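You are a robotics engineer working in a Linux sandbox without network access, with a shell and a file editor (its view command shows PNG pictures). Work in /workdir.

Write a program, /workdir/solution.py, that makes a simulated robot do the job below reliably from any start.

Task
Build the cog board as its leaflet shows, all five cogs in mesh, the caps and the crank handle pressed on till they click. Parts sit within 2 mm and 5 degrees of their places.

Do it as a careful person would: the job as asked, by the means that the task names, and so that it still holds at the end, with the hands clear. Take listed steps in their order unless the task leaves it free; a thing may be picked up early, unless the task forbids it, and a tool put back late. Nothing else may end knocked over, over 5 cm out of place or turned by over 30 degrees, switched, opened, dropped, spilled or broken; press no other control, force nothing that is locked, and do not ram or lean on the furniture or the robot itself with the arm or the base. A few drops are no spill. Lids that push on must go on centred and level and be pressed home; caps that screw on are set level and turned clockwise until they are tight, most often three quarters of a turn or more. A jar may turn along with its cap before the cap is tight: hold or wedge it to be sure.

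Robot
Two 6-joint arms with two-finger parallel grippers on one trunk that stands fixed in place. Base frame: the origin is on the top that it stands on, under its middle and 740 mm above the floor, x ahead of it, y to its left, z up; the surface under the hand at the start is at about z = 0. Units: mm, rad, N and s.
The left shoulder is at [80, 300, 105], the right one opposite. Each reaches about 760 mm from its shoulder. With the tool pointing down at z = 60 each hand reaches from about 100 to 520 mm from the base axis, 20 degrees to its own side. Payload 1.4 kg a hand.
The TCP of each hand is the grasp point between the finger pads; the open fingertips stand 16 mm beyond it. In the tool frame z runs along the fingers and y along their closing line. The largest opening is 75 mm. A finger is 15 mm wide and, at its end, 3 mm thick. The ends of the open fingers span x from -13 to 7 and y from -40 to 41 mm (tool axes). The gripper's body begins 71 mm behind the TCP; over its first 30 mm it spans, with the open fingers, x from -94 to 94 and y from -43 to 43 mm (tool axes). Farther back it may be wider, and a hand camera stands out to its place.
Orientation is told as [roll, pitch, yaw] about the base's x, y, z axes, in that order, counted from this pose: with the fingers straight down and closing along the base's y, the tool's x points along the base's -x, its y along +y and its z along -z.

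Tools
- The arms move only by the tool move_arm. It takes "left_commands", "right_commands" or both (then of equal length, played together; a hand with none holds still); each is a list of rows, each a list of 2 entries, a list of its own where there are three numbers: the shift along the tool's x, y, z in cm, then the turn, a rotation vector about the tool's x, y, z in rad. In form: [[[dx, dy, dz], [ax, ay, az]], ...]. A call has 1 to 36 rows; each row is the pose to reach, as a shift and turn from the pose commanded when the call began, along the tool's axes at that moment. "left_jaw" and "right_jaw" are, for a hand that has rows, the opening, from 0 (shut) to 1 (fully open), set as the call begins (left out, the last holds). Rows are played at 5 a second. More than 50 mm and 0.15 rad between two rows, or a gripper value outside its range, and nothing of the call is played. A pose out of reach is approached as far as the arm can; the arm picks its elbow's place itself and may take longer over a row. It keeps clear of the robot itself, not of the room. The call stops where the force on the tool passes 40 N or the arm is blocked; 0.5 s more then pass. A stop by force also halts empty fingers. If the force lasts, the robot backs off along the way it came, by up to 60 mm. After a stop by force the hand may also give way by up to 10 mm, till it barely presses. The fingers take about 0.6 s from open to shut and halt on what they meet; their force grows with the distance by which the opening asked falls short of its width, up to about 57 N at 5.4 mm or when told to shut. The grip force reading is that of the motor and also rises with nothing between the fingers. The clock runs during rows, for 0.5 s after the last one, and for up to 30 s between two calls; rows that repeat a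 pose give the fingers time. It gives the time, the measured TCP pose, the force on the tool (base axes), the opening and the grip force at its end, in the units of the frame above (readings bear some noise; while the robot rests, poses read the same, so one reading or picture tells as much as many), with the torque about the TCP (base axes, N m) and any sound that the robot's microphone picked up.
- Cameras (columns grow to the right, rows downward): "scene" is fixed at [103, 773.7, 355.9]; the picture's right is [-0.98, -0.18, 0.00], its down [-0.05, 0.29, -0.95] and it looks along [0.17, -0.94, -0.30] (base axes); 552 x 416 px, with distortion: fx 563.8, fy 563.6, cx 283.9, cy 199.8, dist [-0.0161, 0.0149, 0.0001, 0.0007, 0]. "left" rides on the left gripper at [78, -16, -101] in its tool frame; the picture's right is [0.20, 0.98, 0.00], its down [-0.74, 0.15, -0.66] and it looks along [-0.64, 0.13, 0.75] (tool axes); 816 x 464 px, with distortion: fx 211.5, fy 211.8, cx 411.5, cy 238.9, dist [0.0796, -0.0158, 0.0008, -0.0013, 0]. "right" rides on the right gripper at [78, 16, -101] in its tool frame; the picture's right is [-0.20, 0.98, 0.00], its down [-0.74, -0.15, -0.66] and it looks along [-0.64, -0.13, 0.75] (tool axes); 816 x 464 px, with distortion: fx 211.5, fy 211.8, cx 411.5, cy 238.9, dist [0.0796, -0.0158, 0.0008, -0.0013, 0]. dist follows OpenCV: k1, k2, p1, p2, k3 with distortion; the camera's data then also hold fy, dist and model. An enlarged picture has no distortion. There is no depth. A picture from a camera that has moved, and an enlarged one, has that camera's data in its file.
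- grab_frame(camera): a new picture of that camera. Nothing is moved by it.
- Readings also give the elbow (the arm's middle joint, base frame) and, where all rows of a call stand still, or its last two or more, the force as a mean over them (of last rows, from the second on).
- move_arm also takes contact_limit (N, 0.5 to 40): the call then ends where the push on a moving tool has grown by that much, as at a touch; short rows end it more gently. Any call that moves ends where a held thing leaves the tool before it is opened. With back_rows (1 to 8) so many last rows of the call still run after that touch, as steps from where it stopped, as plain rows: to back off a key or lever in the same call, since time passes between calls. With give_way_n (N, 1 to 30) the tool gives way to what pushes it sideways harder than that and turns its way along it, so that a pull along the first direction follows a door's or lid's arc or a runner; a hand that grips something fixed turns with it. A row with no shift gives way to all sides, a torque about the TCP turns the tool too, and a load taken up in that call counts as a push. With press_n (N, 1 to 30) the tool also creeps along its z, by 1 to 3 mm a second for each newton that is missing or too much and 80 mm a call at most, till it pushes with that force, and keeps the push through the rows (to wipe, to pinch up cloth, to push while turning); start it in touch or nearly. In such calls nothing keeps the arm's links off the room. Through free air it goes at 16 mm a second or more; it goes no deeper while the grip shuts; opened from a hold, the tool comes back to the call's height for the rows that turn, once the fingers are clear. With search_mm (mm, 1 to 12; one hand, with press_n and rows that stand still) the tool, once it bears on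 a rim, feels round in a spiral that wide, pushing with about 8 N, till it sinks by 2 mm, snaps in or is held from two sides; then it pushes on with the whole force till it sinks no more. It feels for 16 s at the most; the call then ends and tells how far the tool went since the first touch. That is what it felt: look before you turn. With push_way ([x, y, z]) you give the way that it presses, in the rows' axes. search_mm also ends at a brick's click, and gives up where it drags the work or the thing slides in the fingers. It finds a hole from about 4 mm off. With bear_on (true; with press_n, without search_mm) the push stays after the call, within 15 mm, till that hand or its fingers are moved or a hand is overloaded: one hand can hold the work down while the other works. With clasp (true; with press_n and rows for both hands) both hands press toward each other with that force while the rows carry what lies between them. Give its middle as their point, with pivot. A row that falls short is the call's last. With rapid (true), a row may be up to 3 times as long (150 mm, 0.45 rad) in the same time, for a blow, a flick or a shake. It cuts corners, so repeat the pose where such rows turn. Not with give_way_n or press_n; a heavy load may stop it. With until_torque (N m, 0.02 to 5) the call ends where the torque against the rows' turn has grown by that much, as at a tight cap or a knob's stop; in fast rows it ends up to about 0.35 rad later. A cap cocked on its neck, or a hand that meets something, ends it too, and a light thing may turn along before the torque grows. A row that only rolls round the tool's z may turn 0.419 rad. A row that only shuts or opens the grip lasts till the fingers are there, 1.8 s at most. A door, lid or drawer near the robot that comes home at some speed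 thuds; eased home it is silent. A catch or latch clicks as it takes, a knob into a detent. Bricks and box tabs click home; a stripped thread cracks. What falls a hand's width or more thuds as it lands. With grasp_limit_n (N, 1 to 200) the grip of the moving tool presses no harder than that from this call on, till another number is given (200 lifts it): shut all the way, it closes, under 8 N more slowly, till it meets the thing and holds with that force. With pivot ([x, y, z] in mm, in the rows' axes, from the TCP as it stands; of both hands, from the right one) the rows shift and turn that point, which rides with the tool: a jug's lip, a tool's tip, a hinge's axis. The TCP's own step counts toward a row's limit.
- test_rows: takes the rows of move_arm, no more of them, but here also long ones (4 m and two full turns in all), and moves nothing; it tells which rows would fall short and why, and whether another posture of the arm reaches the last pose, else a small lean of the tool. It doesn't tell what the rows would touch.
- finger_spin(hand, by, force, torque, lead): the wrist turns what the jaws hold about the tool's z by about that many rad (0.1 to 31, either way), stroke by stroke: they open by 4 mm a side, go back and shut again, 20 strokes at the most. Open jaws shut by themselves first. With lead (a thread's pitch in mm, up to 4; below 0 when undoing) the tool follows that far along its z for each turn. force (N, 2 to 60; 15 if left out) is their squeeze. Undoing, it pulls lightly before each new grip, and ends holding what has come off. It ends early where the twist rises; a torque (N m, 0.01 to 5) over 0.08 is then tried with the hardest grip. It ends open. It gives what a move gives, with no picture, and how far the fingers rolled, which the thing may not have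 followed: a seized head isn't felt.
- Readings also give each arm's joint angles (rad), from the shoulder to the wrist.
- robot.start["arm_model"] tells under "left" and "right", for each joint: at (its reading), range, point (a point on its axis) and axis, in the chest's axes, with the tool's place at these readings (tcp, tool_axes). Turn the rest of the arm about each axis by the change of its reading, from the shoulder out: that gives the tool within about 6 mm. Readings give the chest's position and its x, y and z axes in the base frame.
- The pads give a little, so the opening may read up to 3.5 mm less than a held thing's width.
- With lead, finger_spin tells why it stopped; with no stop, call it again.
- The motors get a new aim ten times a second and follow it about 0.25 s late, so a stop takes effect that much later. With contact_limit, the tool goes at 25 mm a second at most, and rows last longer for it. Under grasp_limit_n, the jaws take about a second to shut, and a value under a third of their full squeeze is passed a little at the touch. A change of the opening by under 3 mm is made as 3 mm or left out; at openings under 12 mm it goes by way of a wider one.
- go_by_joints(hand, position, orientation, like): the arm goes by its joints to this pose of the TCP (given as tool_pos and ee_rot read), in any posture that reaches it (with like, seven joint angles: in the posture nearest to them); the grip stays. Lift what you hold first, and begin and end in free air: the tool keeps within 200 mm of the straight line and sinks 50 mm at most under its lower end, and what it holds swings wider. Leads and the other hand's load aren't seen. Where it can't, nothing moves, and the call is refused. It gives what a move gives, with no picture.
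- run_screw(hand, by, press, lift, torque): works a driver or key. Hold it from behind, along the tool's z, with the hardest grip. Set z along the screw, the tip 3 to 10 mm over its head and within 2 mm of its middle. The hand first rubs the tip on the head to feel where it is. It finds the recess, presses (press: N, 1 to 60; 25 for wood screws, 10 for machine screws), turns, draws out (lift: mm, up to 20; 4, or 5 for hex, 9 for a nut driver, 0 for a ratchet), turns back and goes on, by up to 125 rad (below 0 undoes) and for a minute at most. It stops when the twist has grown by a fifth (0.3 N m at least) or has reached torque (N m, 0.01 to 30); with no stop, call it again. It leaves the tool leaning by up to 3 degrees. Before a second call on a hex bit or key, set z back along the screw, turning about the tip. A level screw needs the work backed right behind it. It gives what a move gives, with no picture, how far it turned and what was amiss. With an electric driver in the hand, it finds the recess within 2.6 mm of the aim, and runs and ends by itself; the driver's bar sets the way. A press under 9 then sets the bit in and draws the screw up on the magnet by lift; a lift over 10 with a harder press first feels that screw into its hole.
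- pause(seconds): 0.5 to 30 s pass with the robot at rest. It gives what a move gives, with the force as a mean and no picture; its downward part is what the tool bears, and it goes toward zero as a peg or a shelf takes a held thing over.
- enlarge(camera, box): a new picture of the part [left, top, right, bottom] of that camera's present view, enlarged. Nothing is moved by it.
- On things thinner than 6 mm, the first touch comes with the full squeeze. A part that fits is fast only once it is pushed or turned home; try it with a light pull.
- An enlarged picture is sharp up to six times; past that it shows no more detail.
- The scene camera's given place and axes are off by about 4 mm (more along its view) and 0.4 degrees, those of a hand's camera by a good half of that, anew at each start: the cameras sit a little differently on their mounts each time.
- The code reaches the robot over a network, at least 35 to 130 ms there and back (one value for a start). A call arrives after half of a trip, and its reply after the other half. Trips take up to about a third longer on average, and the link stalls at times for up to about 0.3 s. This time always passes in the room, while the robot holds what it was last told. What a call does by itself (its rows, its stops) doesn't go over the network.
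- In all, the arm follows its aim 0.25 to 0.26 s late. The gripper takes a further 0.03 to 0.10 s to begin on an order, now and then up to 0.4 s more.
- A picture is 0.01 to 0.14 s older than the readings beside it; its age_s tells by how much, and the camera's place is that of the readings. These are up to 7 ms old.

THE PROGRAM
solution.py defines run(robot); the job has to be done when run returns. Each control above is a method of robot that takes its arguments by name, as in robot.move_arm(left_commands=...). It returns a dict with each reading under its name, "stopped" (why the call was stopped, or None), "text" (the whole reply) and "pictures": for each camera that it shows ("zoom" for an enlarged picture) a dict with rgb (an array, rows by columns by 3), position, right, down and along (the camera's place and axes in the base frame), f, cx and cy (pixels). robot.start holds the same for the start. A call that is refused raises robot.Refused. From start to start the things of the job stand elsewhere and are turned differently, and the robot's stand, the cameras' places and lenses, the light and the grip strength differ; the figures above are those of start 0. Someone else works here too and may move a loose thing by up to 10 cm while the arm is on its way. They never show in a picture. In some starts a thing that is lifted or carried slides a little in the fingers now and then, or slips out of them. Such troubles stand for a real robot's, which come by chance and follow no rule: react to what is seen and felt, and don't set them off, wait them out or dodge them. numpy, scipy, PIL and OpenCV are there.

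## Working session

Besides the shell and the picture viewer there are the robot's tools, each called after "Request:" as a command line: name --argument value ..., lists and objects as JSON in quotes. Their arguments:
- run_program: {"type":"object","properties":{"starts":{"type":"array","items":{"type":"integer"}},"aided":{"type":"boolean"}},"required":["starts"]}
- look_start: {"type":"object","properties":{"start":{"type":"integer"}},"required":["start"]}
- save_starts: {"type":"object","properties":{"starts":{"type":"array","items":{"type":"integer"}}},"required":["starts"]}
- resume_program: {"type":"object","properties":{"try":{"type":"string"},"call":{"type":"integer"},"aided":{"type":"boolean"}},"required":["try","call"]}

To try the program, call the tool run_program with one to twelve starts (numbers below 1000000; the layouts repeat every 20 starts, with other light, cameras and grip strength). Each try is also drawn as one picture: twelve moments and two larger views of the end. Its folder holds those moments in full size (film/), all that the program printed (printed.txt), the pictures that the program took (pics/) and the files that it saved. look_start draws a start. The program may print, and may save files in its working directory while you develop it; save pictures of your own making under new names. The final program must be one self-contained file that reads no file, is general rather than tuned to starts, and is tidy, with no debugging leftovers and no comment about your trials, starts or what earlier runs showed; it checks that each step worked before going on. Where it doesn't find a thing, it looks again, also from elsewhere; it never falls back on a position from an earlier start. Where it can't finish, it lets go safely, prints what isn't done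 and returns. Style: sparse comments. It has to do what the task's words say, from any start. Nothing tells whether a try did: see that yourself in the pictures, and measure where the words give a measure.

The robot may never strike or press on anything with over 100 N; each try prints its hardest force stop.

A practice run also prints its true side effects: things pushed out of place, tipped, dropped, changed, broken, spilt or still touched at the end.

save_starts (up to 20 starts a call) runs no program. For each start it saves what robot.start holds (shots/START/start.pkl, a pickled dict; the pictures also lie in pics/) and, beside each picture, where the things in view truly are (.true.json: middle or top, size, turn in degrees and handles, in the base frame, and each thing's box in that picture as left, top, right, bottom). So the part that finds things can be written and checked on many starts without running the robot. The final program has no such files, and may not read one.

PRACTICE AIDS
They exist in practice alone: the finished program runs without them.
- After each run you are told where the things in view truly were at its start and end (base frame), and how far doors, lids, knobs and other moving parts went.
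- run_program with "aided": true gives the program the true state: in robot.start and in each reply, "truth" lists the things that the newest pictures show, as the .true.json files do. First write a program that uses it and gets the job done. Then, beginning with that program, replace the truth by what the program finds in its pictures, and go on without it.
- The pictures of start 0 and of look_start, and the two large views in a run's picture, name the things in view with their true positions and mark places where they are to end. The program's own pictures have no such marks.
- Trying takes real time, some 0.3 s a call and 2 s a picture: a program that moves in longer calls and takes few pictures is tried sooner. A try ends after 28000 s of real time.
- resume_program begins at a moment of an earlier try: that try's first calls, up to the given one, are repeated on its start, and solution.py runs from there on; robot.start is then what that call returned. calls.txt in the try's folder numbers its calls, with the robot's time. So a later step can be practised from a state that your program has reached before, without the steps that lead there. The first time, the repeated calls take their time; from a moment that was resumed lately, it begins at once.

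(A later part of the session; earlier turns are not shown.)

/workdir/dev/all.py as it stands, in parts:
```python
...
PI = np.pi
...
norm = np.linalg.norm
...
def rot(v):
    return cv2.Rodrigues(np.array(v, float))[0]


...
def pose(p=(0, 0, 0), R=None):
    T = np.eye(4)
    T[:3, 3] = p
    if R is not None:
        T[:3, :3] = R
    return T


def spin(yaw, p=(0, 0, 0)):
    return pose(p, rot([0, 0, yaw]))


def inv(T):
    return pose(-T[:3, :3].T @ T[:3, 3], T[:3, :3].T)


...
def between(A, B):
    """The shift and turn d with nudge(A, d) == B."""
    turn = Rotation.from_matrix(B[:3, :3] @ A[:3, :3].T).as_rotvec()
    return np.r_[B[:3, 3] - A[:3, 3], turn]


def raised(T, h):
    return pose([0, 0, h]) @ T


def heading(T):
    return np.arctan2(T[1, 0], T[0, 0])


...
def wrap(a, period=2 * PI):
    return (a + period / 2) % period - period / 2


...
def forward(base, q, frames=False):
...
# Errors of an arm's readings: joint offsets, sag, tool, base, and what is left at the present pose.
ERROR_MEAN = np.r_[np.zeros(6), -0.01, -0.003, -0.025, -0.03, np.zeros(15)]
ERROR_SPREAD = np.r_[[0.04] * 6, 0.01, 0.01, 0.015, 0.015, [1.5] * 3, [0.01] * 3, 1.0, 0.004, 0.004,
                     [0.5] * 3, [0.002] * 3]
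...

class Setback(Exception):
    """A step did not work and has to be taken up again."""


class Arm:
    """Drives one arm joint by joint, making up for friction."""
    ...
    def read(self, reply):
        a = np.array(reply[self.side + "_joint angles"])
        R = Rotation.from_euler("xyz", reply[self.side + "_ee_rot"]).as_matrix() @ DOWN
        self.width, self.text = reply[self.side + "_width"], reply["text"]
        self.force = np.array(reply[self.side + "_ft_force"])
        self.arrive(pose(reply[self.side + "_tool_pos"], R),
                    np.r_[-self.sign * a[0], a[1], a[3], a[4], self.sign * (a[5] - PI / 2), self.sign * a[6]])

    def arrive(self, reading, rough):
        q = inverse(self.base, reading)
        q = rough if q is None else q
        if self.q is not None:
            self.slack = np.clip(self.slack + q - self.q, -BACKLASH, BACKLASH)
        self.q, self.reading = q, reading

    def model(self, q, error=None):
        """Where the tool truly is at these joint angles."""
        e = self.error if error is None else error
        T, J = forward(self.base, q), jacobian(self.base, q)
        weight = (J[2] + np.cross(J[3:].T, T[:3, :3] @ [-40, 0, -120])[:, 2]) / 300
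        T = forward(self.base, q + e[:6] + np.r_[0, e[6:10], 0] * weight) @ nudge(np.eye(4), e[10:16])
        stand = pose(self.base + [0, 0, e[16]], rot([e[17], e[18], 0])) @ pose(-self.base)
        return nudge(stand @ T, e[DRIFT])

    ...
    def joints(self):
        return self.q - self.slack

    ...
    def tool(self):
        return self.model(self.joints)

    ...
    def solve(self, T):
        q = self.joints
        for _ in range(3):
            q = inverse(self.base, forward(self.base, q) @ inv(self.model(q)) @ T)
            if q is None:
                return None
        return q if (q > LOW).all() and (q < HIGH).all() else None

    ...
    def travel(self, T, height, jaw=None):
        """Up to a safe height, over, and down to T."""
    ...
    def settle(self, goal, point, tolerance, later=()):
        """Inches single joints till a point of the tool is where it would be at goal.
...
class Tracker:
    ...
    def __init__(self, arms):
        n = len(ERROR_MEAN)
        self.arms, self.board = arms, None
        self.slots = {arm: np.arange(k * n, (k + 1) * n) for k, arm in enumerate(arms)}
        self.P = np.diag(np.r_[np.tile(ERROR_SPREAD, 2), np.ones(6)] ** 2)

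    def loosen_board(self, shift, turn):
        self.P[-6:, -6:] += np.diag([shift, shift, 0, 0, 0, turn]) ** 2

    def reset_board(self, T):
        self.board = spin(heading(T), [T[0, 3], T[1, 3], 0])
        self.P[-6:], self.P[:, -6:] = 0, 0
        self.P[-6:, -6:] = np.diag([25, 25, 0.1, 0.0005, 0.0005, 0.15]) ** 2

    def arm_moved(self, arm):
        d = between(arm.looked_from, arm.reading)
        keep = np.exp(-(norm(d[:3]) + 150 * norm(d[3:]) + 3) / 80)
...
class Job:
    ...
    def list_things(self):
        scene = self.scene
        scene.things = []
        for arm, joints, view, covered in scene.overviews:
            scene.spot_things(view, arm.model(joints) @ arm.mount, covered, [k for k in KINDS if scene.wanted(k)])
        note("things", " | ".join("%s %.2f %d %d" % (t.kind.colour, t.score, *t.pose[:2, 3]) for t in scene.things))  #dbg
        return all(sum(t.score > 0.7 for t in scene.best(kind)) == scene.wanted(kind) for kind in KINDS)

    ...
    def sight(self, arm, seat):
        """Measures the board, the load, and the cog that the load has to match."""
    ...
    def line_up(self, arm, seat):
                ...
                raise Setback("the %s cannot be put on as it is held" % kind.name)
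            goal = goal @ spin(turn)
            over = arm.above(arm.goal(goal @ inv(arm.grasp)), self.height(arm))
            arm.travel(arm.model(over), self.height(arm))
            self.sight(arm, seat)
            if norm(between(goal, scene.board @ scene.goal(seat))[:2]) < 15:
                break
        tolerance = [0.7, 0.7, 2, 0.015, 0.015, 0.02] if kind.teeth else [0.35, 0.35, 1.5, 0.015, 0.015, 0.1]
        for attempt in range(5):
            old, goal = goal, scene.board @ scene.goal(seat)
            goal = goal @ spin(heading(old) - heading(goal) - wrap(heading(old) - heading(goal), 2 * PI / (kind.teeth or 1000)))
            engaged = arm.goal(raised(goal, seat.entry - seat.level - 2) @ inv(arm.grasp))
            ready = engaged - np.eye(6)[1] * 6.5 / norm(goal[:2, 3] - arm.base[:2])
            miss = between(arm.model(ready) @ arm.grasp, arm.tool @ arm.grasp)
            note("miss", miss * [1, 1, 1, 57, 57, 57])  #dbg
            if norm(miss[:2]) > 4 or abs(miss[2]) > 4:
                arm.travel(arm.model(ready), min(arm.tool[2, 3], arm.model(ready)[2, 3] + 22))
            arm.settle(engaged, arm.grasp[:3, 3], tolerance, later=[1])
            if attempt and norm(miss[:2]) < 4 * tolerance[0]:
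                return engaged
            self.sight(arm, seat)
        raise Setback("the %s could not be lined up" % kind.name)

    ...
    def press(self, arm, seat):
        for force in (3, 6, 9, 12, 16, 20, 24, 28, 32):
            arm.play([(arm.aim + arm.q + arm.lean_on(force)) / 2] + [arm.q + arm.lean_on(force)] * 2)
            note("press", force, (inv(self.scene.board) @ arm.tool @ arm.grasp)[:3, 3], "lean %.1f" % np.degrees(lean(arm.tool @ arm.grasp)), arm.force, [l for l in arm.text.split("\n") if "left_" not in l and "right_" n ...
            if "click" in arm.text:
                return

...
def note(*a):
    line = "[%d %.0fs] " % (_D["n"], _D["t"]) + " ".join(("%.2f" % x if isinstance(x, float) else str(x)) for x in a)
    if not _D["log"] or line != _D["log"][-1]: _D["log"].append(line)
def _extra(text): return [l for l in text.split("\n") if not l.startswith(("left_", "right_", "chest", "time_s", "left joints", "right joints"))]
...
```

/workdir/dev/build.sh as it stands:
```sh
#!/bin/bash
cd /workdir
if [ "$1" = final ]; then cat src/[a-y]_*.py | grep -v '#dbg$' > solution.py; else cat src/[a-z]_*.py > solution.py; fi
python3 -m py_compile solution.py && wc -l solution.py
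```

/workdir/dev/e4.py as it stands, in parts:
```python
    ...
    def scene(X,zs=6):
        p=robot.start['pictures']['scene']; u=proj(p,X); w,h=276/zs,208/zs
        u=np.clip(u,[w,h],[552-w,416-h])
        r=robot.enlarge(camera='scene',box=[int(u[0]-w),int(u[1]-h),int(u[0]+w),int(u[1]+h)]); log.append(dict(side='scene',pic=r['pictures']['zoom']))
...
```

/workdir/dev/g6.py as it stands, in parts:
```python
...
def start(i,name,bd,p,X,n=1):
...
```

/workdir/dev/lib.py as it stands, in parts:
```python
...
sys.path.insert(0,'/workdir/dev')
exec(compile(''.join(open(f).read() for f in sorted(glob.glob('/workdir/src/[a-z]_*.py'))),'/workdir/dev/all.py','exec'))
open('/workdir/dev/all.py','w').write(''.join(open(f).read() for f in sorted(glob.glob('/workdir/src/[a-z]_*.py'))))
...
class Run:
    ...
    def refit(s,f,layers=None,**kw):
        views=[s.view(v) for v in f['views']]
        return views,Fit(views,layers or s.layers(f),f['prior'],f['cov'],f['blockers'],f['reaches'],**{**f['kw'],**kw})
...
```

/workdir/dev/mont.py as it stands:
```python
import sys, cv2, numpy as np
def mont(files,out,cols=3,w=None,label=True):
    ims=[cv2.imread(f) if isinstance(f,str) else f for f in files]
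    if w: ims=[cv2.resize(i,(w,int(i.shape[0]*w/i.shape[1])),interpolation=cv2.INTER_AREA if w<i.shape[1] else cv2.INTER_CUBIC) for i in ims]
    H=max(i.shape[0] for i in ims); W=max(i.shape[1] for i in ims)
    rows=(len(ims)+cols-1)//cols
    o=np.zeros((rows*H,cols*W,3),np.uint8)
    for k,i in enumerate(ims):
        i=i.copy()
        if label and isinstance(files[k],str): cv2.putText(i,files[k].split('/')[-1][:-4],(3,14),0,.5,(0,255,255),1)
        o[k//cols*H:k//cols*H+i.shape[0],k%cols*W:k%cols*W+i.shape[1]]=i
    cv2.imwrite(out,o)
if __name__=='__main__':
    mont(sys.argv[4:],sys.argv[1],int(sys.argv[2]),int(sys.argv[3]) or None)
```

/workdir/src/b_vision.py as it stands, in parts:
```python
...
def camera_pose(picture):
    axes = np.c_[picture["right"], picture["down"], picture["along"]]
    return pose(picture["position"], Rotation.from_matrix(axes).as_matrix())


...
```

View /tmp/m.png

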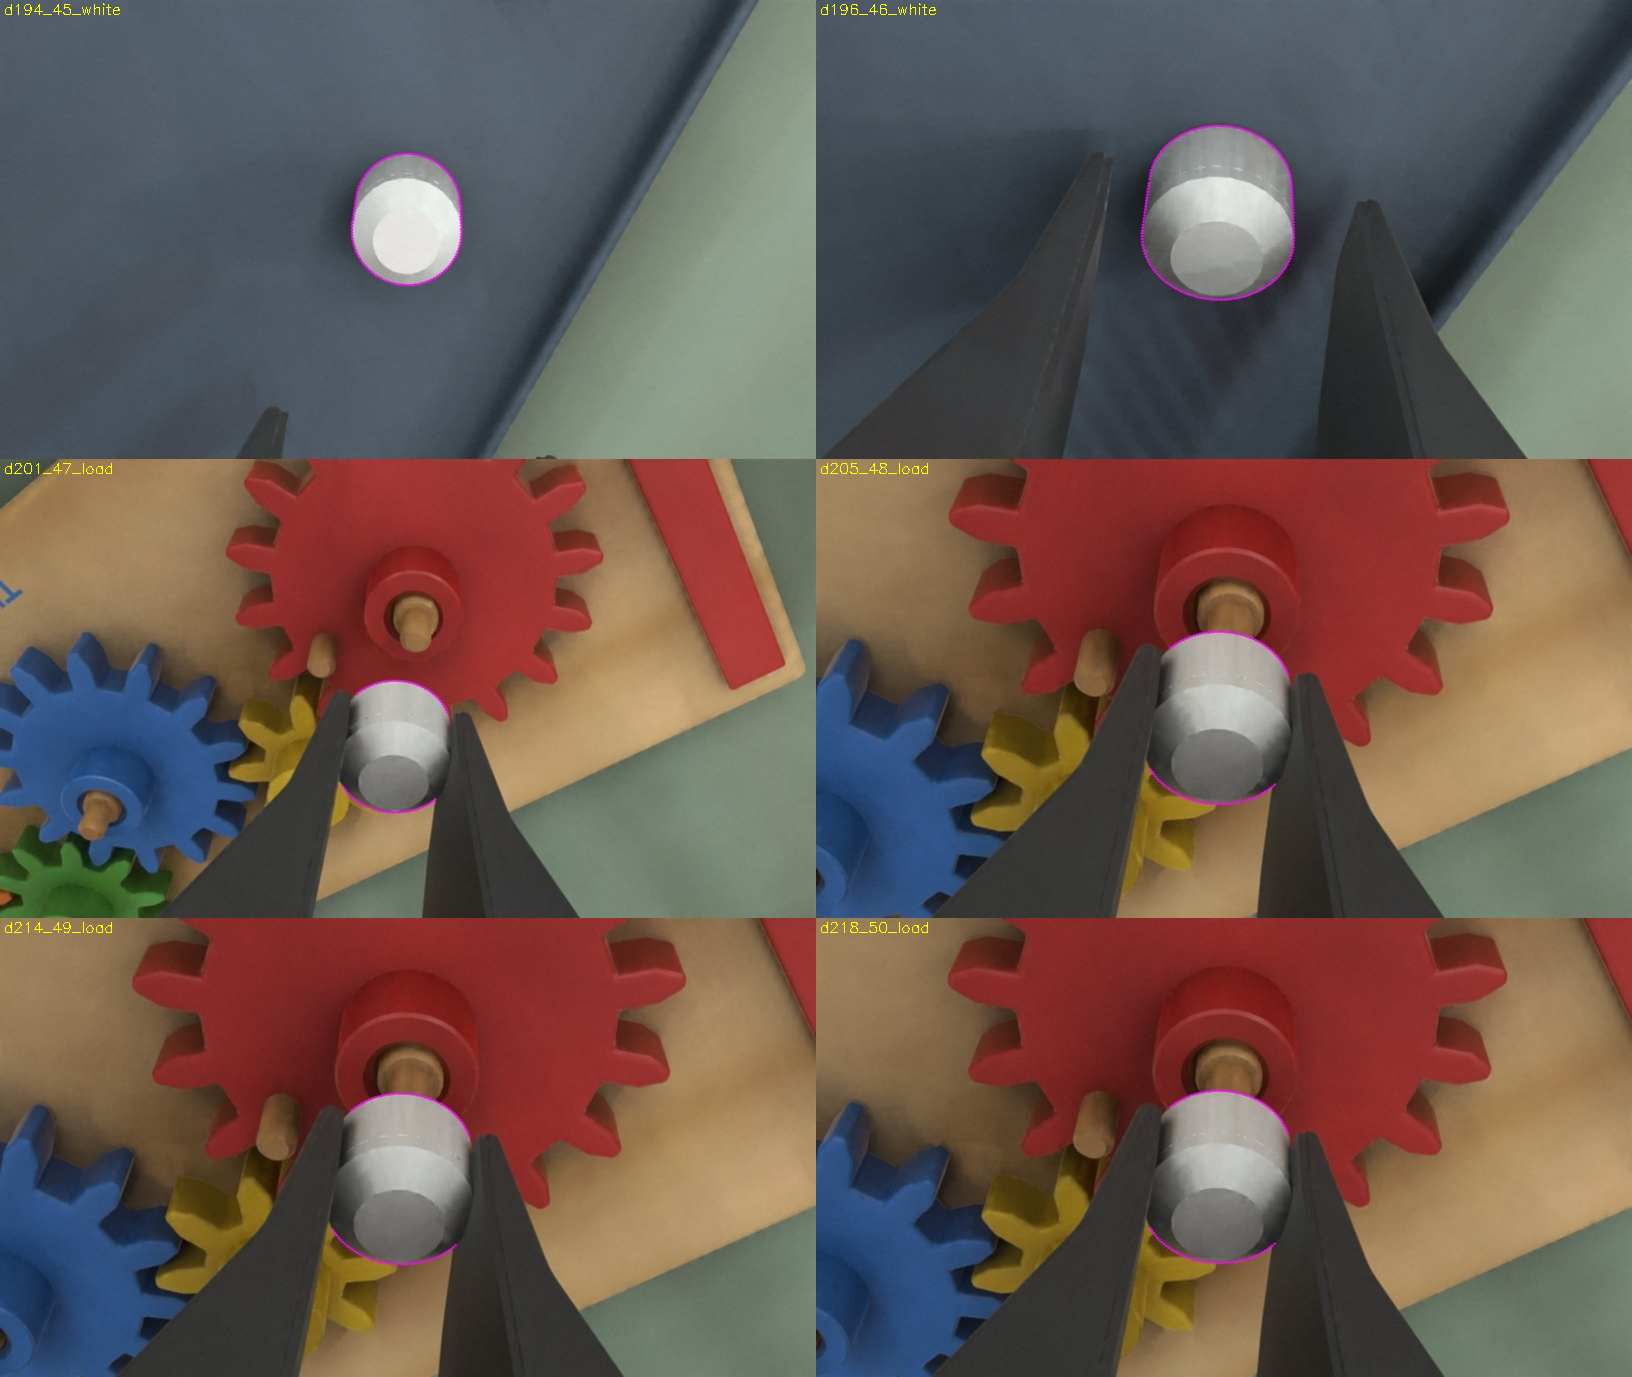

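```bash
cd /workdir/dev && cat > t3.py <<'EOF'
from lib import *
from scipy.optimize import least_squares
r=Run(sys.argv[1]); B=spin(0,[float(sys.argv[2]),float(sys.argv[3]),0])
class Rb: start=r.start
arms={s:Arm(Rb,s) for s in('left','right')}
# replay joints
J={}
for k,(name,kw,out) in enumerate(r.calls):
    if 'left_tool_pos' in out:
        side='left' if 'left_commands' in kw or kw.get('hand')=='left' else 'right'
        arms[side].read(out)
    for c,p in out['pictures'].items():
        a=arms[kw['camera']]; a.arrive(camera_pose(p)@inv(a.told_mount),a.q); J[k]=a.joints.copy()
obs={'left':{}, 'right':{}}
for f in r.fits:
    side=f['views'][-1][2]
    if f['who']=='calibrate': arms[side].mount=inv(f['pose'])
    if f['who']=='fit_board' and f['quality']>0.8:
        v,fit=r.refit(f); obs[side][J[f['views'][-1][0]].round(3).tobytes()]=(f['n'],J[f['views'][-1][0]],fit.pose,fit.information)
pickle.dump((obs,{s:a.mount for s,a in arms.items()}),open('/tmp/obs_%s.pkl'%sys.argv[1],'wb'))
for side,a in arms.items():
    O=list(obs[side].values())
    def res(e,B=B,show=False):
        out=[(e-ERROR_MEAN[:19])/ERROR_SPREAD[:19]]
        for n,q,T,I in O:
            P=inv(a.model(q,np.r_[e,np.zeros(6)])@a.mount)@B
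            d=between(T,P); lever=np.eye(6); p=T[:3,3]-inv(a.mount)[:3,3]
            lever[:3,3:]=-np.array([[0,-p[2],p[1]],[p[2],0,-p[0]],[-p[1],p[0],0]])
            C=np.linalg.inv(I+1e-4*np.eye(6))+lever@np.diag([.5]*3+[.002]*3)**2@lever.T
            w=np.linalg.solve(np.linalg.cholesky(C),d); out.append(w)
            if show: print(n,q,'%.1f'%norm(w),np.linalg.solve(lever,d)*[1,1,1,1e3,1e3,1e3])
        return np.concatenate(out)
    s=least_squares(res,ERROR_MEAN[:19],x_scale=ERROR_SPREAD[:19]); print(side,len(O),'chi2',2*s.cost,'prior',(s.fun[:19]**2).sum()); print(s.fun[:19]); res(s.x,show=True)
EOF
python3 t3.py 010 240 20
```

```text
left 16 chi2 1766131.7608938315 prior 8634.402114486777
[ -1.6   -1.97   7.36  -9.08   4.44  -1.31 -29.95   3.18 -20.43  11.44   3.91   6.16  -4.77 -12.38   1.05  -1.48  43.27 -68.29 -15.74]
9 [-0.96 -0.09  1.84  1.38 -0.01 -0.01] 1265.8 [  384.89    -6.22    78.13  -241.54 -2251.89  1998.78]
10 [-0.96 -0.09  1.84  1.38 -0.01 -0.01] 132.2 [ -25.    -14.08  -18.5   241.97  -19.14 -177.45]
13 [-0.34 -0.09  1.85  1.38 -0.03  0.  ] 103.4 [ -12.87    3.6   -23.76  113.56   73.3  -125.91]
16 [ 0.29 -0.07  1.84  1.37 -0.02 -0.07] 105.0 [  -3.16   32.92  -48.69  -47.49   99.18 -137.16]
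45 [-0.67 -0.02  1.89  1.28 -0.02  1.26] 73.0 [ -5.28   3.14   1.74  28.28 122.35 -88.72]
52 [-0.66 -0.05  2.01  1.16 -0.02  1.25] 73.6 [ -9.93   3.75   6.29  25.18 116.91 -83.7 ]
63 [-0.66 -0.03  1.92  1.25 -0.02  1.24] 74.7 [ -6.36   3.52   2.84  27.52 121.29 -87.76]
103 [-1.04  0.27  1.51  1.19  0.    0.11] 119.5 [  -9.89    7.79  -15.23  133.8   -39.35 -204.93]
110 [-1.02  0.27  1.63  1.06 -0.01  0.11] 116.9 [  -9.28   10.65   -6.39  129.49  -32.63 -200.81]
125 [-1.02  0.28  1.54  1.16 -0.    0.11] 120.9 [  -8.31    9.17  -12.1   131.51  -33.68 -203.82]
201 [-0.83  0.1   1.79  1.24 -0.03 -0.  ] 117.7 [ -12.83   -1.25  -11.05  176.11    4.42 -180.6 ]
205 [-0.82  0.09  1.9   1.11 -0.03 -0.02] 92.3 [ -11.19    1.07   -3.45  172.67    0.75 -175.51]
214 [-0.82  0.09  1.9   1.11 -0.03 -0.03] 93.0 [ -11.01    0.55   -3.54  173.39    0.38 -176.98]
218 [-0.82  0.09  1.9   1.11 -0.03 -0.03] 93.6 [ -10.93    0.43   -3.52  173.43    0.49 -177.33]
221 [-0.82  0.09  1.9   1.11 -0.03 -0.03] 93.3 [ -10.88    0.46   -3.61  173.19    0.33 -177.27]
225 [-0.82  0.09  1.9   1.12 -0.03 -0.03] 93.2 [ -11.      0.44   -3.51  173.61    0.56 -177.2 ]
right 12 chi2 872.0791118189335 prior 82.92994178580055
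[ 1.46 -2.32  1.37 -2.53 -0.55 -2.16 -3.53  2.21  3.27 -0.44  3.57 -0.72  2.37  1.89  2.34  0.75  1.79  1.23  0.8 ]
22 [ 0.97 -0.09  1.86  1.38  0.01  0.  ] 14.0 [ 4.59  8.38 -3.02 31.39 22.04 15.11]
25 [ 0.32 -0.06  1.89  1.42 -0.01  0.05] 12.6 [-3.73 -1.76 -4.63 -5.17  1.66  6.28]
28 [-0.32 -0.09  1.86  1.47  0.03  0.04] 15.8 [-18.44  -0.32  -4.62  -6.67   3.84  11.14]
75 [0.99 0.46 1.26 1.25 0.16 0.52] 5.2 [-1.89  0.59  1.57 -1.26 -2.31 -0.97]
80 [0.99 0.45 1.41 1.1  0.18 0.51] 5.6 [-2.17  0.59  1.06 -4.44 -2.25 -2.15]
92 [0.99 0.48 1.3  1.2  0.17 0.51] 5.5 [-2.24  0.13  1.3  -2.58 -1.85 -1.65]
138 [0.83 0.16 1.68 1.14 0.2  0.6 ] 4.6 [1.95 0.16 0.13 2.5  3.67 2.32]
144 [0.82 0.14 1.81 1.01 0.18 0.56] 3.6 [ 0.99 -0.13 -0.77  4.2  -1.41  2.9 ]
160 [0.82 0.15 1.74 1.09 0.19 0.58] 3.2 [ 0.87 -0.09 -0.34  4.48 -0.18  3.11]
173 [0.81 0.06 1.79 1.24 0.05 0.12] 5.5 [ 2.48 -0.05 -0.54  3.95  2.33 -0.54]
176 [0.8  0.05 1.89 1.11 0.04 0.13] 3.6 [ 1.26  0.2  -1.03  2.5  -0.83 -2.29]
190 [0.81 0.08 1.8  1.2  0.04 0.13] 2.7 [ 0.75  0.33 -0.52  2.09 -3.55 -1.28]
```

```bash
cd /workdir/dev && cat > t4.py <<'EOF'
from lib import *
from scipy.optimize import least_squares
r=Run(sys.argv[1]); B=spin(0,[float(sys.argv[2]),float(sys.argv[3]),0])
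class Rb: start=r.start
arms={s:Arm(Rb,s) for s in('left','right')}
obs,m=pickle.load(open('/tmp/obs_%s.pkl'%sys.argv[1],'rb'))
for side,a in arms.items():
    a.mount=m[side]
    O=[o for o in obs[side].values() if o[0]>9]
    def res(e,show=False):
        out=[(e[:19]-ERROR_MEAN[:19])/ERROR_SPREAD[:19],e[19:]/50]
        for n,q,T,I in O:
            P=inv(a.model(q,np.r_[e[:19],np.zeros(6)])@a.mount)@pose([e[19],e[20],0])@B
            d=between(T,P); lever=np.eye(6); p=T[:3,3]-inv(a.mount)[:3,3]
            lever[:3,3:]=-np.array([[0,-p[2],p[1]],[p[2],0,-p[0]],[-p[1],p[0],0]])
            C=np.linalg.inv(I+1e-4*np.eye(6))+lever@np.diag([.5]*3+[.002]*3)**2@lever.T
            w=np.linalg.solve(np.linalg.cholesky(C),d); out.append(w)
            if show: print(n,q,'%.1f'%norm(w),np.linalg.solve(lever,d)*[1,1,1,1e3,1e3,1e3])
        return np.concatenate(out)
    s=least_squares(res,np.r_[ERROR_MEAN[:19],0,0],x_scale=np.r_[ERROR_SPREAD[:19],1,1]); print(side,len(O),'chi2',2*s.cost,'prior',(s.fun[:19]**2).sum()); print(s.fun[:19],s.x[19:],np.sqrt(np.diag(np.linalg.inv(s.jac.T@s.jac)))[19:]); res(s.x,show=True)
EOF
python3 t4.py 010 240 20; python3 - <<'EOF'
import pickle,numpy as np
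for s in (0,1,2,6,13):
    st=pickle.load(open('/workdir/shots/%d/start.pkl'%s,'rb'))
    print(s,st['chest position'],st['left_tool_pos'],st['right_tool_pos'],st['left_elbow'],st['right_elbow'])
    for side in('left','right'): print('   ',side,{k:(v if k!='joints' else v[0]) for k,v in st['arm_model'][side].items()} if isinstance(st['arm_model'][side],dict) else st['arm_model'][side][0])
EOF
```

```text
left 15 chi2 30.938748806740563 prior 6.729626253723671
[-0.13 -0.05 -0.13  0.16  0.5   1.38  0.16 -0.04 -0.34 -0.05  0.58 -0.94  0.22  0.03  0.15 -0.07 -0.5   0.06 -1.69] [-1.53 -1.81] [0.63 0.45]
10 [-0.96 -0.09  1.84  1.38 -0.01 -0.01] 1.4 [-0.47 -0.4  -0.09 -4.42  3.11  0.72]
13 [-0.34 -0.09  1.85  1.38 -0.03  0.  ] 1.6 [-0.04 -0.21  0.44 -1.14 -2.53 -0.38]
16 [ 0.29 -0.07  1.84  1.37 -0.02 -0.07] 1.4 [ 0.72  0.24 -0.41  1.22 -2.57 -1.29]
45 [-0.67 -0.02  1.89  1.28 -0.02  1.26] 1.4 [-0.13  0.02  0.08  1.13  2.89 -0.47]
52 [-0.66 -0.05  2.01  1.16 -0.02  1.25] 0.8 [-0.12 -0.02 -0.16 -0.37  0.54 -1.37]
63 [-0.66 -0.03  1.92  1.25 -0.02  1.24] 0.7 [-0.03 -0.    0.14 -0.83  0.17 -1.04]
103 [-1.04  0.27  1.51  1.19  0.    0.11] 2.3 [-0.61 -0.1  -0.64 -0.46 -2.96 -0.49]
110 [-1.02  0.27  1.63  1.06 -0.01  0.11] 1.0 [ 0.39 -0.06 -0.29 -0.69  0.53  0.29]
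125 [-1.02  0.28  1.54  1.16 -0.    0.11] 1.4 [ 0.68 -0.02  0.17  0.25  0.19 -0.55]
201 [-0.83  0.1   1.79  1.24 -0.03 -0.  ] 1.3 [-0.09 -0.36 -0.08  1.83  0.93 -0.84]
205 [-0.82  0.09  1.9   1.11 -0.03 -0.02] 1.4 [-0.38  0.36  0.08  0.58 -0.17  2.01]
214 [-0.82  0.09  1.9   1.11 -0.03 -0.03] 0.8 [-0.03  0.06  0.23  0.67  0.24  1.37]
218 [-0.82  0.09  1.9   1.11 -0.03 -0.03] 0.8 [ 0.08 -0.02  0.26  0.65  0.42  1.04]
221 [-0.82  0.09  1.9   1.11 -0.03 -0.03] 0.7 [ 0.11 -0.02  0.11  0.49  0.25  1.11]
225 [-0.82  0.09  1.9   1.12 -0.03 -0.03] 0.9 [0.02 0.02 0.31 0.51 0.42 1.3 ]
right 12 chi2 46.575271586468496 prior 8.520511496111345
[ 0.09 -0.23 -0.36 -2.17 -0.57 -0.94  0.02 -0.35 -0.7   0.01 -0.29 -0.61 -0.03  0.2   0.4   0.41  0.07 -0.81 -0.57] [23.17 -2.26] [0.83 0.55]
22 [ 0.97 -0.09  1.86  1.38  0.01  0.  ] 2.3 [-2.78  5.53 -3.63 24.67 23.68 15.03]
25 [ 0.32 -0.06  1.89  1.42 -0.01  0.05] 2.3 [ 0.54 -0.04  0.03 -5.66 -1.8   0.45]
28 [-0.32 -0.09  1.86  1.47  0.03  0.04] 1.2 [-0.07 -0.45 -0.03 -2.   -2.44  2.11]
75 [0.99 0.46 1.26 1.25 0.16 0.52] 1.8 [-0.26  0.5   0.35  2.2  -1.79 -0.34]
80 [0.99 0.45 1.41 1.1  0.18 0.51] 1.2 [-0.03  0.38 -0.24 -0.48 -1.28 -1.09]
92 [0.99 0.48 1.3  1.2  0.17 0.51] 1.3 [-0.12 -0.04  0.05  2.19 -1.14 -0.95]
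138 [0.83 0.16 1.68 1.14 0.2  0.6 ] 2.1 [ 0.58 -0.01  0.25 -0.99  3.33  0.56]
144 [0.82 0.14 1.81 1.01 0.18 0.56] 1.6 [-0.19 -0.04  0.02 -1.18 -1.27  2.52]
160 [0.82 0.15 1.74 1.09 0.19 0.58] 1.2 [-0.41 -0.14  0.11  0.33 -0.34  1.82]
173 [0.81 0.06 1.79 1.24 0.05 0.12] 2.8 [ 0.52 -0.63 -0.29  2.33  3.66 -0.75]
176 [0.8  0.05 1.89 1.11 0.04 0.13] 0.9 [-0.07 -0.07 -0.04 -0.69  1.64 -0.2 ]
190 [0.81 0.08 1.8  1.2  0.04 0.13] 1.7 [-0.73 -0.07 -0.02 -0.02 -1.85 -0.41]
0 [-0.0, -0.1, 105.1] [397.8, 294.4, 115.7] [398.0, -295.0, 123.0] [193.0, 299.1, 343.9] [195.1, -298.9, 343.0]
    left {'at': [0.0096, 0.44035, 0.0, 1.3247, 1.38719, 1.5605, 0.01518], 'range': [[-2.58309, 3.01942], [-1.53589, 2.05949], [0.0, 0.0], [0.03491, 3.05433], [-1.53589, 1.53589], [0.03491, 3.10669], [-2.05949, 2.05949]], 'point': [[60.0, 300.0, -40.9], [80.0, 299.8, 0.0], [80.0, 299.8, 0.0], [192.5, 298.7, 238.9], [444.5, 296.3, 250.4], [483.2, 295.9, 176.0], [443.3, 296.0, 141.1]], 'axis': [[0.0, 0.0, -1.0], [0.0096, 1.0, 0.0], [0.0, 0.0, 0.0], [0.0096, 1.0, 0.0], [0.0096, 1.0, 0.0], [0.9999, -0.0096, -0.0107], [0.0108, 0.0103, 0.9999]], 'slides': [False, False, False, False, False, False, False], 'tcp': [397.9, 294.4, 10.6], 'tool_axes': [[-0.9999, -0.0056, 0.0109], [-0.0057, 0.9999, -0.0102], [-0.0108, -0.0103, -0.9999]]}
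    right {'at': [0.0082, 0.44995, 0.0, 1.28317, 1.42593, 1.56137, 0.01204], 'range': [[-2.58309, 3.01942], [-1.53589, 2.05949], [0.0, 0.0], [0.03491, 3.05433], [-1.53589, 1.53589], [0.03491, 3.10669], [-2.05949, 2.05949]], 'point': [[60.0, -300.0, -40.9], [80.0, -299.8, 0.0], [80.0, -299.8, 0.0], [194.8, -298.9, 237.8], [446.3, -296.8, 257.4], [484.5, -296.5, 182.7], [444.4, -296.5, 148.1]], 'axis': [[0.0, 0.0, 1.0], [-0.0082, 1.0, 0.0], [0.0, 0.0, 0.0], [-0.0082, 1.0, 0.0], [-0.0082, 1.0, 0.0], [-0.9998, -0.0082, 0.0175], [-0.0176, 0.0093, -0.9998]], 'slides': [False, False, False, False, False, False, False], 'tcp': [398.1, -295.1, 17.9], 'tool_axes': [[-0.9998, 0.0038, 0.0176], [0.004, 1.0, 0.0092], [-0.0176, 0.0093, -0.9998]]}
1 [0.1, -0.2, 104.9] [398.2, 294.3, 126.5] [306.1, -295.7, 127.4] [193.0, 299.0, 343.0] [103.0, -300.0, 368.0]
    left {'at': [0.00977, 0.44349, 0.0, 1.27706, 1.43117, 1.56067, 0.01553], 'range': [[-2.58309, 3.01942], [-1.53589, 2.05949], [0.0, 0.0], [0.03491, 3.05433], [-1.53589, 1.53589], [0.03491, 3.10669], [-2.05949, 2.05949]], 'point': [[60.0, 300.0, -40.9], [80.0, 299.8, 0.0], [80.0, 299.8, 0.0], [193.3, 298.7, 238.5], [444.5, 296.2, 261.3], [483.2, 295.9, 186.9], [443.4, 295.9, 152.0]], 'axis': [[0.0, 0.0, -1.0], [0.0098, 1.0, 0.0], [0.0, 0.0, 0.0], [0.0098, 1.0, 0.0], [0.0098, 1.0, 0.0], [0.9999, -0.0098, -0.0101], [0.0102, 0.01, 0.9999]], 'slides': [False, False, False, False, False, False, False], 'tcp': [398.0, 294.3, 21.5], 'tool_axes': [[-0.9999, -0.0057, 0.0102], [-0.0058, 0.9999, -0.0099], [-0.0102, -0.01, -0.9999]]}
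    right {'at': [0.00855, 0.08901, 0.0, 1.72753, 1.34809, 1.5598, 0.00576], 'range': [[-2.58309, 3.01942], [-1.53589, 2.05949], [0.0, 0.0], [0.03491, 3.05433], [-1.53589, 1.53589], [0.03491, 3.10669], [-2.05949, 2.05949]], 'point': [[60.0, -300.0, -40.9], [80.0, -299.8, 0.0], [80.0, -299.8, 0.0], [103.5, -299.6, 263.0], [355.7, -297.4, 261.6], [393.5, -297.2, 186.7], [353.2, -297.1, 152.3]], 'axis': [[0.0, 0.0, 1.0], [-0.0085, 1.0, 0.0], [0.0, 0.0, 0.0], [-0.0085, 1.0, 0.0], [-0.0085, 1.0, 0.0], [-0.9997, -0.0085, 0.023], [-0.0231, 0.0109, -0.9997]], 'slides': [False, False, False, False, False, False, False], 'tcp': [306.2, -295.8, 22.4], 'tool_axes': [[-0.9997, -0.0028, 0.0231], [-0.0026, 0.9999, 0.0109], [-0.0231, 0.0109, -0.9997]]}
2 [-0.0, -0.0, 105.0] [397.6, 294.3, 127.0] [218.2, -509.2, 134.7] [193.0, 299.0, 344.1] [87.9, -329.1, 368.0]
    left {'at': [0.00908, 0.44314, 0.0, 1.27566, 1.43466, 1.55823, 0.01326], 'range': [[-2.58309, 3.01942], [-1.53589, 2.05949], [0.0, 0.0], [0.03491, 3.05433], [-1.53589, 1.53589], [0.03491, 3.10669], [-2.05949, 2.05949]], 'point': [[60.0, 300.0, -40.9], [80.0, 299.8, 0.0], [80.0, 299.8, 0.0], [193.2, 298.8, 238.5], [444.4, 296.5, 261.7], [483.0, 296.1, 187.3], [443.0, 296.1, 152.4]], 'axis': [[0.0, 0.0, -1.0], [0.0091, 1.0, 0.0], [0.0, 0.0, 0.0], [0.0091, 1.0, 0.0], [0.0091, 1.0, 0.0], [0.9999, -0.0091, -0.012], [0.0121, 0.0124, 0.9999]], 'slides': [False, False, False, False, False, False, False], 'tcp': [397.5, 294.3, 22.0], 'tool_axes': [[-0.9999, -0.0042, 0.0121], [-0.0043, 0.9999, -0.0124], [-0.0121, -0.0124, -0.9999]]}
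    right {'at': [-0.79831, 0.07837, 0.0, 1.70833, 1.36101, 1.58109, -0.78383], 'range': [[-2.58309, 3.01942], [-1.53589, 2.05949], [0.0, 0.0], [0.03491, 3.05433], [-1.53589, 1.53589], [0.03491, 3.10669], [-2.05949, 2.05949]], 'point': [[60.0, -300.0, -40.9], [74.0, -314.3, 0.0], [74.0, -314.3, 0.0], [88.4, -329.1, 263.2], [264.4, -509.7, 269.3], [291.6, -537.7, 195.1], [263.7, -509.5, 160.0]], 'axis': [[0.0, 0.0, 1.0], [0.7162, 0.6979, 0.0], [0.0, 0.0, 0.0], [0.7162, 0.6979, 0.0], [0.7162, 0.6979, 0.0], [-0.6979, 0.7162, 0.0062], [-0.0117, -0.0027, -0.9999]], 'slides': [False, False, False, False, False, False, False], 'tcp': [218.1, -509.2, 29.6], 'tool_axes': [[-0.9998, 0.0145, 0.0116], [0.0145, 0.9999, -0.0029], [-0.0117, -0.0027, -0.9999]]}
6 [-0.1, 0.1, 105.0] [395.8, 293.8, 114.8] [398.3, -295.1, 121.7] [192.1, 299.0, 344.1] [196.0, -299.0, 342.1]
    left {'at': [0.01082, 0.43703, 0.0, 1.33326, 1.38806, 1.56067, 0.01553], 'range': [[-2.58309, 3.01942], [-1.53589, 2.05949], [0.0, 0.0], [0.03491, 3.05433], [-1.53589, 1.53589], [0.03491, 3.10669], [-2.05949, 2.05949]], 'point': [[60.0, 300.0, -40.9], [80.0, 299.8, 0.0], [80.0, 299.8, 0.0], [191.7, 298.5, 239.2], [443.7, 295.8, 249.5], [482.0, 295.4, 174.9], [441.9, 295.5, 140.2]], 'axis': [[0.0, 0.0, -1.0], [0.0109, 0.9999, 0.0], [0.0, 0.0, 0.0], [0.0109, 0.9999, 0.0], [0.0109, 0.9999, 0.0], [0.9998, -0.0109, -0.0168], [0.0169, 0.0099, 0.9998]], 'slides': [False, False, False, False, False, False, False], 'tcp': [395.7, 294.0, 10.0], 'tool_axes': [[-0.9998, -0.0047, 0.0169], [-0.0049, 0.9999, -0.0098], [-0.0169, -0.0099, -0.9998]]}
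    right {'at': [0.00785, 0.45361, 0.0, 1.28247, 1.42541, 1.56155, 0.01536], 'range': [[-2.58309, 3.01942], [-1.53589, 2.05949], [0.0, 0.0], [0.03491, 3.05433], [-1.53589, 1.53589], [0.03491, 3.10669], [-2.05949, 2.05949]], 'point': [[60.0, -300.0, -40.9], [80.0, -299.8, 0.0], [80.0, -299.8, 0.0], [195.7, -298.9, 237.3], [447.2, -296.9, 256.2], [485.2, -296.6, 181.5], [445.0, -296.6, 147.0]], 'axis': [[0.0, 0.0, 1.0], [-0.0079, 1.0, 0.0], [0.0, 0.0, 0.0], [-0.0079, 1.0, 0.0], [-0.0079, 1.0, 0.0], [-0.9998, -0.0079, 0.0199], [-0.02, 0.0092, -0.9998]], 'slides': [False, False, False, False, False, False, False], 'tcp': [398.4, -295.1, 16.9], 'tool_axes': [[-0.9998, 0.0074, 0.02], [0.0076, 0.9999, 0.009], [-0.02, 0.0092, -0.9998]]}
13 [-0.0, -0.2, 105.1] [398.3, 294.0, 125.8] [396.7, -293.7, 131.4] [193.9, 299.0, 342.8] [188.0, -298.9, 345.9]
    left {'at': [0.00995, 0.44471, 0.0, 1.2788, 1.42838, 1.55963, 0.01518], 'range': [[-2.58309, 3.01942], [-1.53589, 2.05949], [0.0, 0.0], [0.03491, 3.05433], [-1.53589, 1.53589], [0.03491, 3.10669], [-2.05949, 2.05949]], 'point': [[60.0, 300.0, -40.9], [80.0, 299.8, 0.0], [80.0, 299.8, 0.0], [193.6, 298.7, 238.3], [444.8, 296.2, 260.4], [483.6, 295.8, 186.0], [443.7, 295.8, 151.1]], 'axis': [[0.0, 0.0, -1.0], [0.0099, 1.0, 0.0], [0.0, 0.0, 0.0], [0.0099, 1.0, 0.0], [0.0099, 1.0, 0.0], [0.9999, -0.0099, -0.0104], [0.0105, 0.0111, 0.9999]], 'slides': [False, False, False, False, False, False, False], 'tcp': [398.3, 294.1, 20.6], 'tool_axes': [[-0.9999, -0.0052, 0.0106], [-0.0053, 0.9999, -0.011], [-0.0105, -0.0111, -0.9999]]}
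    right {'at': [0.00942, 0.42202, 0.0, 1.28439, 1.42733, 1.55736, 0.01449], 'range': [[-2.58309, 3.01942], [-1.53589, 2.05949], [0.0, 0.0], [0.03491, 3.05433], [-1.53589, 1.53589], [0.03491, 3.10669], [-2.05949, 2.05949]], 'point': [[60.0, -300.0, -40.9], [80.0, -299.8, 0.0], [80.0, -299.8, 0.0], [188.1, -298.8, 240.9], [439.0, -296.4, 267.2], [479.1, -296.1, 193.5], [439.8, -296.0, 157.9]], 'axis': [[0.0, 0.0, 1.0], [-0.0094, 1.0, 0.0], [0.0, 0.0, 0.0], [-0.0094, 1.0, 0.0], [-0.0094, 1.0, 0.0], [-0.9999, -0.0094, -0.0077], [0.0075, 0.0135, -0.9999]], 'slides': [False, False, False, False, False, False, False], 'tcp': [396.8, -294.0, 26.6], 'tool_axes': [[-1.0, 0.005, -0.0075], [0.0049, 0.9999, 0.0135], [0.0075, 0.0135, -0.9999]]}
```

```bash
cd /workdir/dev && cat >> t4.py <<'EOF'
    print('RAW',s.x*np.r_[[1e3]*10,1,1,1,[1e3]*3,1,1e3,1e3,1,1])
    for q in (a.q,[0,0.44,1.3,1.4,0,0],[0,0.09,1.73,1.35,0,0],[a.sign*-0.8,0.1,1.9,1.1,0,0],[0,0.7,1.2,1.2,0,0]):
        q=np.array(q); T=pose([-s.x[19],-s.x[20],0])@a.model(q,np.r_[s.x[:19],np.zeros(6)])
        print('ERR',q,forward(a.base,q)[:3,3],between(forward(a.base,q),T)*[1,1,1,57,57,57])
EOF
python3 t4.py 010 240 20 | grep -E "RAW|ERR|chi"; cat t.py | head -50; ls
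```

```text
left 15 chi2 30.938748806740563 prior 6.729626253723671
RAW [ -5.24  -2.1   -5.19   6.44  19.82  55.05  -8.45  -3.4  -30.07 -30.8    0.87  -1.4    0.33   0.26   1.52  -0.69  -0.5    0.25  -6.75  -1.53  -1.81]
ERR [-0.01  0.44  1.28  1.43 -0.01  0.02] [398.2 294.3 126.5] [-0.05 -0.52 -0.38  1.18  0.35  2.87]
ERR [0.   0.44 1.3  1.4  0.   0.  ] [400.47 300.   121.41] [-0.1  -0.54 -0.39  1.13  0.34  2.88]
ERR [0.   0.09 1.73 1.35 0.   0.  ] [305.18 300.   126.71] [-0.02 -0.04  0.35  1.22  0.17  2.85]
ERR [-0.8  0.1  1.9  1.1  0.   0. ] [241.22 113.41  78.33] [-0.89  1.74 -0.36  1.14 -0.67  2.92]
ERR [0.  0.7 1.2 1.2 0.  0. ] [467.34 300.    42.57] [-0.34 -0.87 -1.21  1.01  0.47  2.92]
right 12 chi2 46.575271586468496 prior 8.520511496111345
RAW [  3.58  -9.23 -14.3  -86.67 -22.84 -37.76  -9.77  -6.53 -35.46 -29.91  -0.43  -0.91  -0.05   2.02   4.02   4.14   0.07  -3.22  -2.29  23.17  -2.26]
ERR [ 0.01  0.09  1.73  1.35  0.01 -0.01] [ 306.1 -295.7  127.4] [ 0.45  0.44 -0.51 -1.47 -5.44 -2.21]
ERR [0.   0.44 1.3  1.4  0.   0.  ] [ 400.47 -300.    121.41] [ 0.31  0.54 -0.66 -1.47 -5.26 -2.25]
ERR [0.   0.09 1.73 1.35 0.   0.  ] [ 305.18 -300.    126.71] [ 0.45  0.22 -0.59 -1.54 -5.46 -2.21]
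ERR [0.8 0.1 1.9 1.1 0.  0. ] [ 241.22 -113.41   78.33] [-4.91 17.97  0.16  2.76 -4.64 -2.29]
ERR [0.  0.7 1.2 1.2 0.  0. ] [ 467.34 -300.     42.57] [ 0.46  0.53 -0.58 -1.37 -5.11 -2.3 ]
from lib import *
import lib
class R: pass
def replay(s,mode,keep=None):
    log=pickle.load(open(f'/workdir/dev/log6_{s}.pkl','rb')); r=R(); r.start=pickle.load(open(f'/workdir/shots/{s}/start.pkl','rb'))
    arms={sd:Arm(r,sd) for sd in('left','right')}; tr=Tracker(list(arms.values()))
    for a in arms.values():
        a.m0=a.mount
        v=View(r.start['pictures'][a.side],a.gain); f=Fit([v],[(Mesh(*[x[1:] for x in fingers(75)]),'dark')],inv(a.mount),np.diag([2.]*3+[.004]*3)**2,[(hull([(x,y,z) for x in(-100,8) for y in(-90,90) for z in(-70,-38)]),inv(a.mount))],[6,4,2.5,1.5,1,.7]); a.mount=inv(f.pose)
    tr.reset_board(pose([295,-25,0]) if s==13 else spin(.12,[228,-20,0])); E=[]
    for i,l in enumerate(log):
        if l['side']=='scene': continue
        a=arms[l['side']]; a.reading=l['T'] if mode==0 else camera_pose(l['pic'])@inv(a.m0); q=inverse(a.base,a.reading); a.slack=BACKLASH*np.clip((inverse(a.base,l['cmd'])-q)/FRICTION*2,-1,1); a.q=q
        vs=[View(p,a.gain) for p in [l['pic']]+l['zoom']]; tr.arm_moved(a); T,H,C=tr.predict(a,a.joints)
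        sd=np.sqrt(np.trace(C[:3,:3])+200**2*np.trace(C[3:,3:])); reaches=[x for x in (24,16,10,6,3.5,2,1.2,.8) if x<max(2.5*sd,7)]
        bl=[(h,inv(a.mount)@X) for h,X in hand_hulls(l['w'])]
        f=Fit(vs,BOARD,T,C,bl,reaches); before=inv(tr.board)@a.tool
        if f.quality>.55: tr.update(a,a.joints,H,C,f)
        e=between(before,inv(tr.board)@a.tool)*[1,1,1,57,57,57]; E.append(e)
        if keep is not None: keep.append((a.side,vs,f.pose,bl))
    E=np.array(E); print(s,mode,'rms',1.48*np.median(np.abs(E),0),'small moves',1.48*np.median(np.abs(E[[*range(27,38),*range(65,76)]]),0),'base',[np.degrees(a.error[17:19]) for a in arms.values()])
if __name__=='__main__':
  for s in (13,6):
    for mode in (0,1): replay(s,mode)
all.py
build.sh
e1.py
e2.py
e3.py
e4.py
e5.py
g1.py
g2.pkl
g2.py
g2b.py
g3.py
g4.py
g5.pkl
g5.py
g6.py
g6lib.py
g7.py
g8.py
g9.py
kin.py
lib.py
log5.pkl
log6_13.pkl
log6_6.pkl
m.png
m2.png
mont.py
replay.py
scenes0.png
scenes1.png
survey.py
t.py
t2.py
t3.py
t4.py
vis0.py
```

```bash
cd /workdir && cat > dev/ed.py <<'EOF'
def sub(f,a,b,n=1):
    f='/workdir/src/'+{'a':'a_geom','b':'b_vision','c':'c_arm','d':'d_eyes','e':'e_job','z':'z_debug'}[f]+'.py'
    s=open(f).read(); assert a in s,(f,a); assert n==0 or s.count(a)==1,('many',a); open(f,'w').write(s.replace(a,b))
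def between_(f,a,b,new):
    f='/workdir/src/'+{'a':'a_geom','b':'b_vision','c':'c_arm','d':'d_eyes','e':'e_job','z':'z_debug'}[f]+'.py'
    s=open(f).read(); assert s.count(a)==1,('count',s.count(a),a); i=s.index(a); j=s.index(b,i+len(a)) if b else len(s); open(f,'w').write(s[:i]+new+s[j:])
EOF
cd dev && python3 - <<'EOF'
from ed import *
between_('c',"ERROR_MEAN = ","\n\nclass Setback","""ERROR_MEAN = np.r_[np.zeros(6), -0.01, -0.003, -0.025, -0.03, np.zeros(17)]
ERROR_SPREAD = np.r_[[0.04] * 6, 0.01, 0.01, 0.015, 0.015, [1.5] * 3, [0.01] * 3, [40.0] * 3, 0.005, 0.005,
                     [0.5] * 3, [0.002] * 3]
DRIFT = slice(21, 27)
""")
sub('c',"stand = pose(self.base + [0, 0, e[16]], rot([e[17], e[18], 0])) @ pose(-self.base)","stand = pose(self.base + e[16:19], rot([e[19], e[20], 0])) @ pose(-self.base)")
sub('c',"""        self.P = np.diag(np.r_[np.tile(ERROR_SPREAD, 2), np.ones(6)] ** 2)
""","""        self.P = np.diag(np.r_[np.tile(ERROR_SPREAD, 2), np.ones(6)] ** 2)
        for arm in arms:
            self.anchor(arm)

    def anchor(self, arm):
        \"\"\"Ties the model down: where an arm rests at first, its tool is about where it is read.\"\"\"
        k, here = np.ix_(self.slots[arm], self.slots[arm]), arm.tool[:3, 3]
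        H = np.array([arm.model(arm.q, arm.error + 1e-4 * d)[:3, 3] - here for d in np.eye(len(arm.error))]).T / 1e-4
        gain = self.P[k] @ H.T @ np.linalg.inv(H @ self.P[k] @ H.T + 4.0 ** 2 * np.eye(3))
        arm.error += gain @ (arm.reading[:3, 3] - here)
        self.P[k] -= gain @ H @ self.P[k]
""")
between_('e',"        for attempt in range(5):\n            old, goal","        raise Setback(\"the %s could not be lined up\"","""        for attempt in range(5):
            old, goal = goal, scene.board @ scene.goal(seat)
            turn = heading(old) - heading(goal)
            goal = goal @ spin(turn - (wrap(turn, 2 * PI / kind.teeth) if kind.teeth else 0))
            engaged = arm.goal(raised(goal, seat.entry - seat.level - 2) @ inv(arm.grasp))
            ready = arm.model(engaged - np.eye(6)[1] * 6.5 / norm(goal[:2, 3] - arm.base[:2]))
            miss = between(ready @ arm.grasp, arm.tool @ arm.grasp)
            note("miss", miss * [1, 1, 1, 57, 57, 57])  #dbg
            if norm(miss[:3]) < 5 + attempt:
                arm.settle(engaged, arm.grasp[:3, 3], tolerance, later=[1])
                return engaged
            arm.travel(ready, min(arm.tool[2, 3], ready[2, 3] + 22))
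            self.sight(arm, seat)
""")
sub('e',"""[l for l in arm.text.split("\\n") if "left_" not in l and "right_" not in l and "chest" not in l and "time_s" not in l])""","""_extra(arm.text))""")
sub('e',"""        note("things", " | ".join("%s %.2f %d %d" % (t.kind.colour, t.score, *t.pose[:2, 3]) for t in scene.things))  #dbg""","""        note("things", " | ".join("%s %.2f %d %d" % (t.kind.colour[:3], t.score, *t.pose[:2, 3]) for t in scene.things if t.score > 0.6))  #dbg""")
EOF
cd .. && dev/build.sh
```

```text
1603 solution.py
```

Request:
run_program --starts '[2]'

```text
start 2: the program ran to its end; ended at 330 s after 269 calls; force stops 0; side effects: cog cap2 is still touched; picture: runs/011_start2/film.png
truly, at the start (base frame, mm): cog board middle [290.0, -130.0, 29.0], turned -90.0 degrees; red cog middle [275.0, 150.0, 17.0], turned 142.0 degrees; yellow cog middle [259.0, -473.0, 17.0], turned 162.0 degrees; blue cog middle [405.0, 145.0, 17.0], turned 68.0 degrees; green cog middle [149.0, -405.0, 13.0], turned 4.0 degrees; orange cog middle [353.0, -406.0, 17.0], turned -1.0 degrees; white peg cap middle [250.0, 237.0, 13.0], turned -90.0 degrees; white peg cap middle [310.0, 237.0, 13.0], turned -90.0 degrees; white peg cap middle [370.0, 237.0, 13.0], turned -90.0 degrees; white peg cap middle [360.0, -496.0, 13.0], turned -85.0 degrees; white peg cap middle [435.0, -395.0, 13.0], turned -85.0 degrees; purple crank handle middle [443.0, -484.0, 27.0], turned -85.0 degrees; big cog tray middle [340.0, 175.0, 6.0], turned -90.0 degrees; small cog tray middle [351.0, -447.0, 6.0], turned -85.0 degrees; cog board leaflet middle [595.0, 16.0, 133.0], turned -93.0 degrees
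truly, at the end (base frame, mm): cog board middle [280.0, -114.0, 29.0], turned -90.0 degrees; red cog middle [271.0, -24.0, 34.0], turned -90.0 degrees; yellow cog middle [300.0, -78.0, 34.0], turned -27.0 degrees; blue cog middle [272.0, -125.0, 34.0], turned 46.0 degrees; green cog middle [305.0, -177.0, 34.0], turned 66.0 degrees; orange cog middle [277.0, -226.0, 34.0], turned 40.0 degrees; white peg cap middle [300.0, -77.0, 57.0], turned -102.0 degrees; white peg cap middle [271.0, -23.0, 57.0], turned -132.0 degrees; white peg cap middle [272.0, -126.0, 57.0], turned -139.0 degrees; white peg cap middle [360.0, -496.0, 13.0], turned -85.0 degrees; white peg cap middle [435.0, -395.0, 13.0], turned -85.0 degrees; purple crank handle middle [443.0, -484.0, 27.0], turned -85.0 degrees; small cog tray middle [351.0, -447.0, 6.0], turned -85.0 degrees; big cog tray middle [340.0, 175.0, 6.0], turned -90.0 degrees; cog board leaflet middle [595.0, 16.0, 133.0], turned -93.0 degrees
the left arm was stopped: stopped in row 3 (left hand): the arm was blocked; the commanded pose is now the measured one
Not done: the left arm was stopped: stopped in row 3 (left hand): the arm was blocked; the commanded pose is now the measured one
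calls 269 cpu 20 filled 7 notseated 2
```

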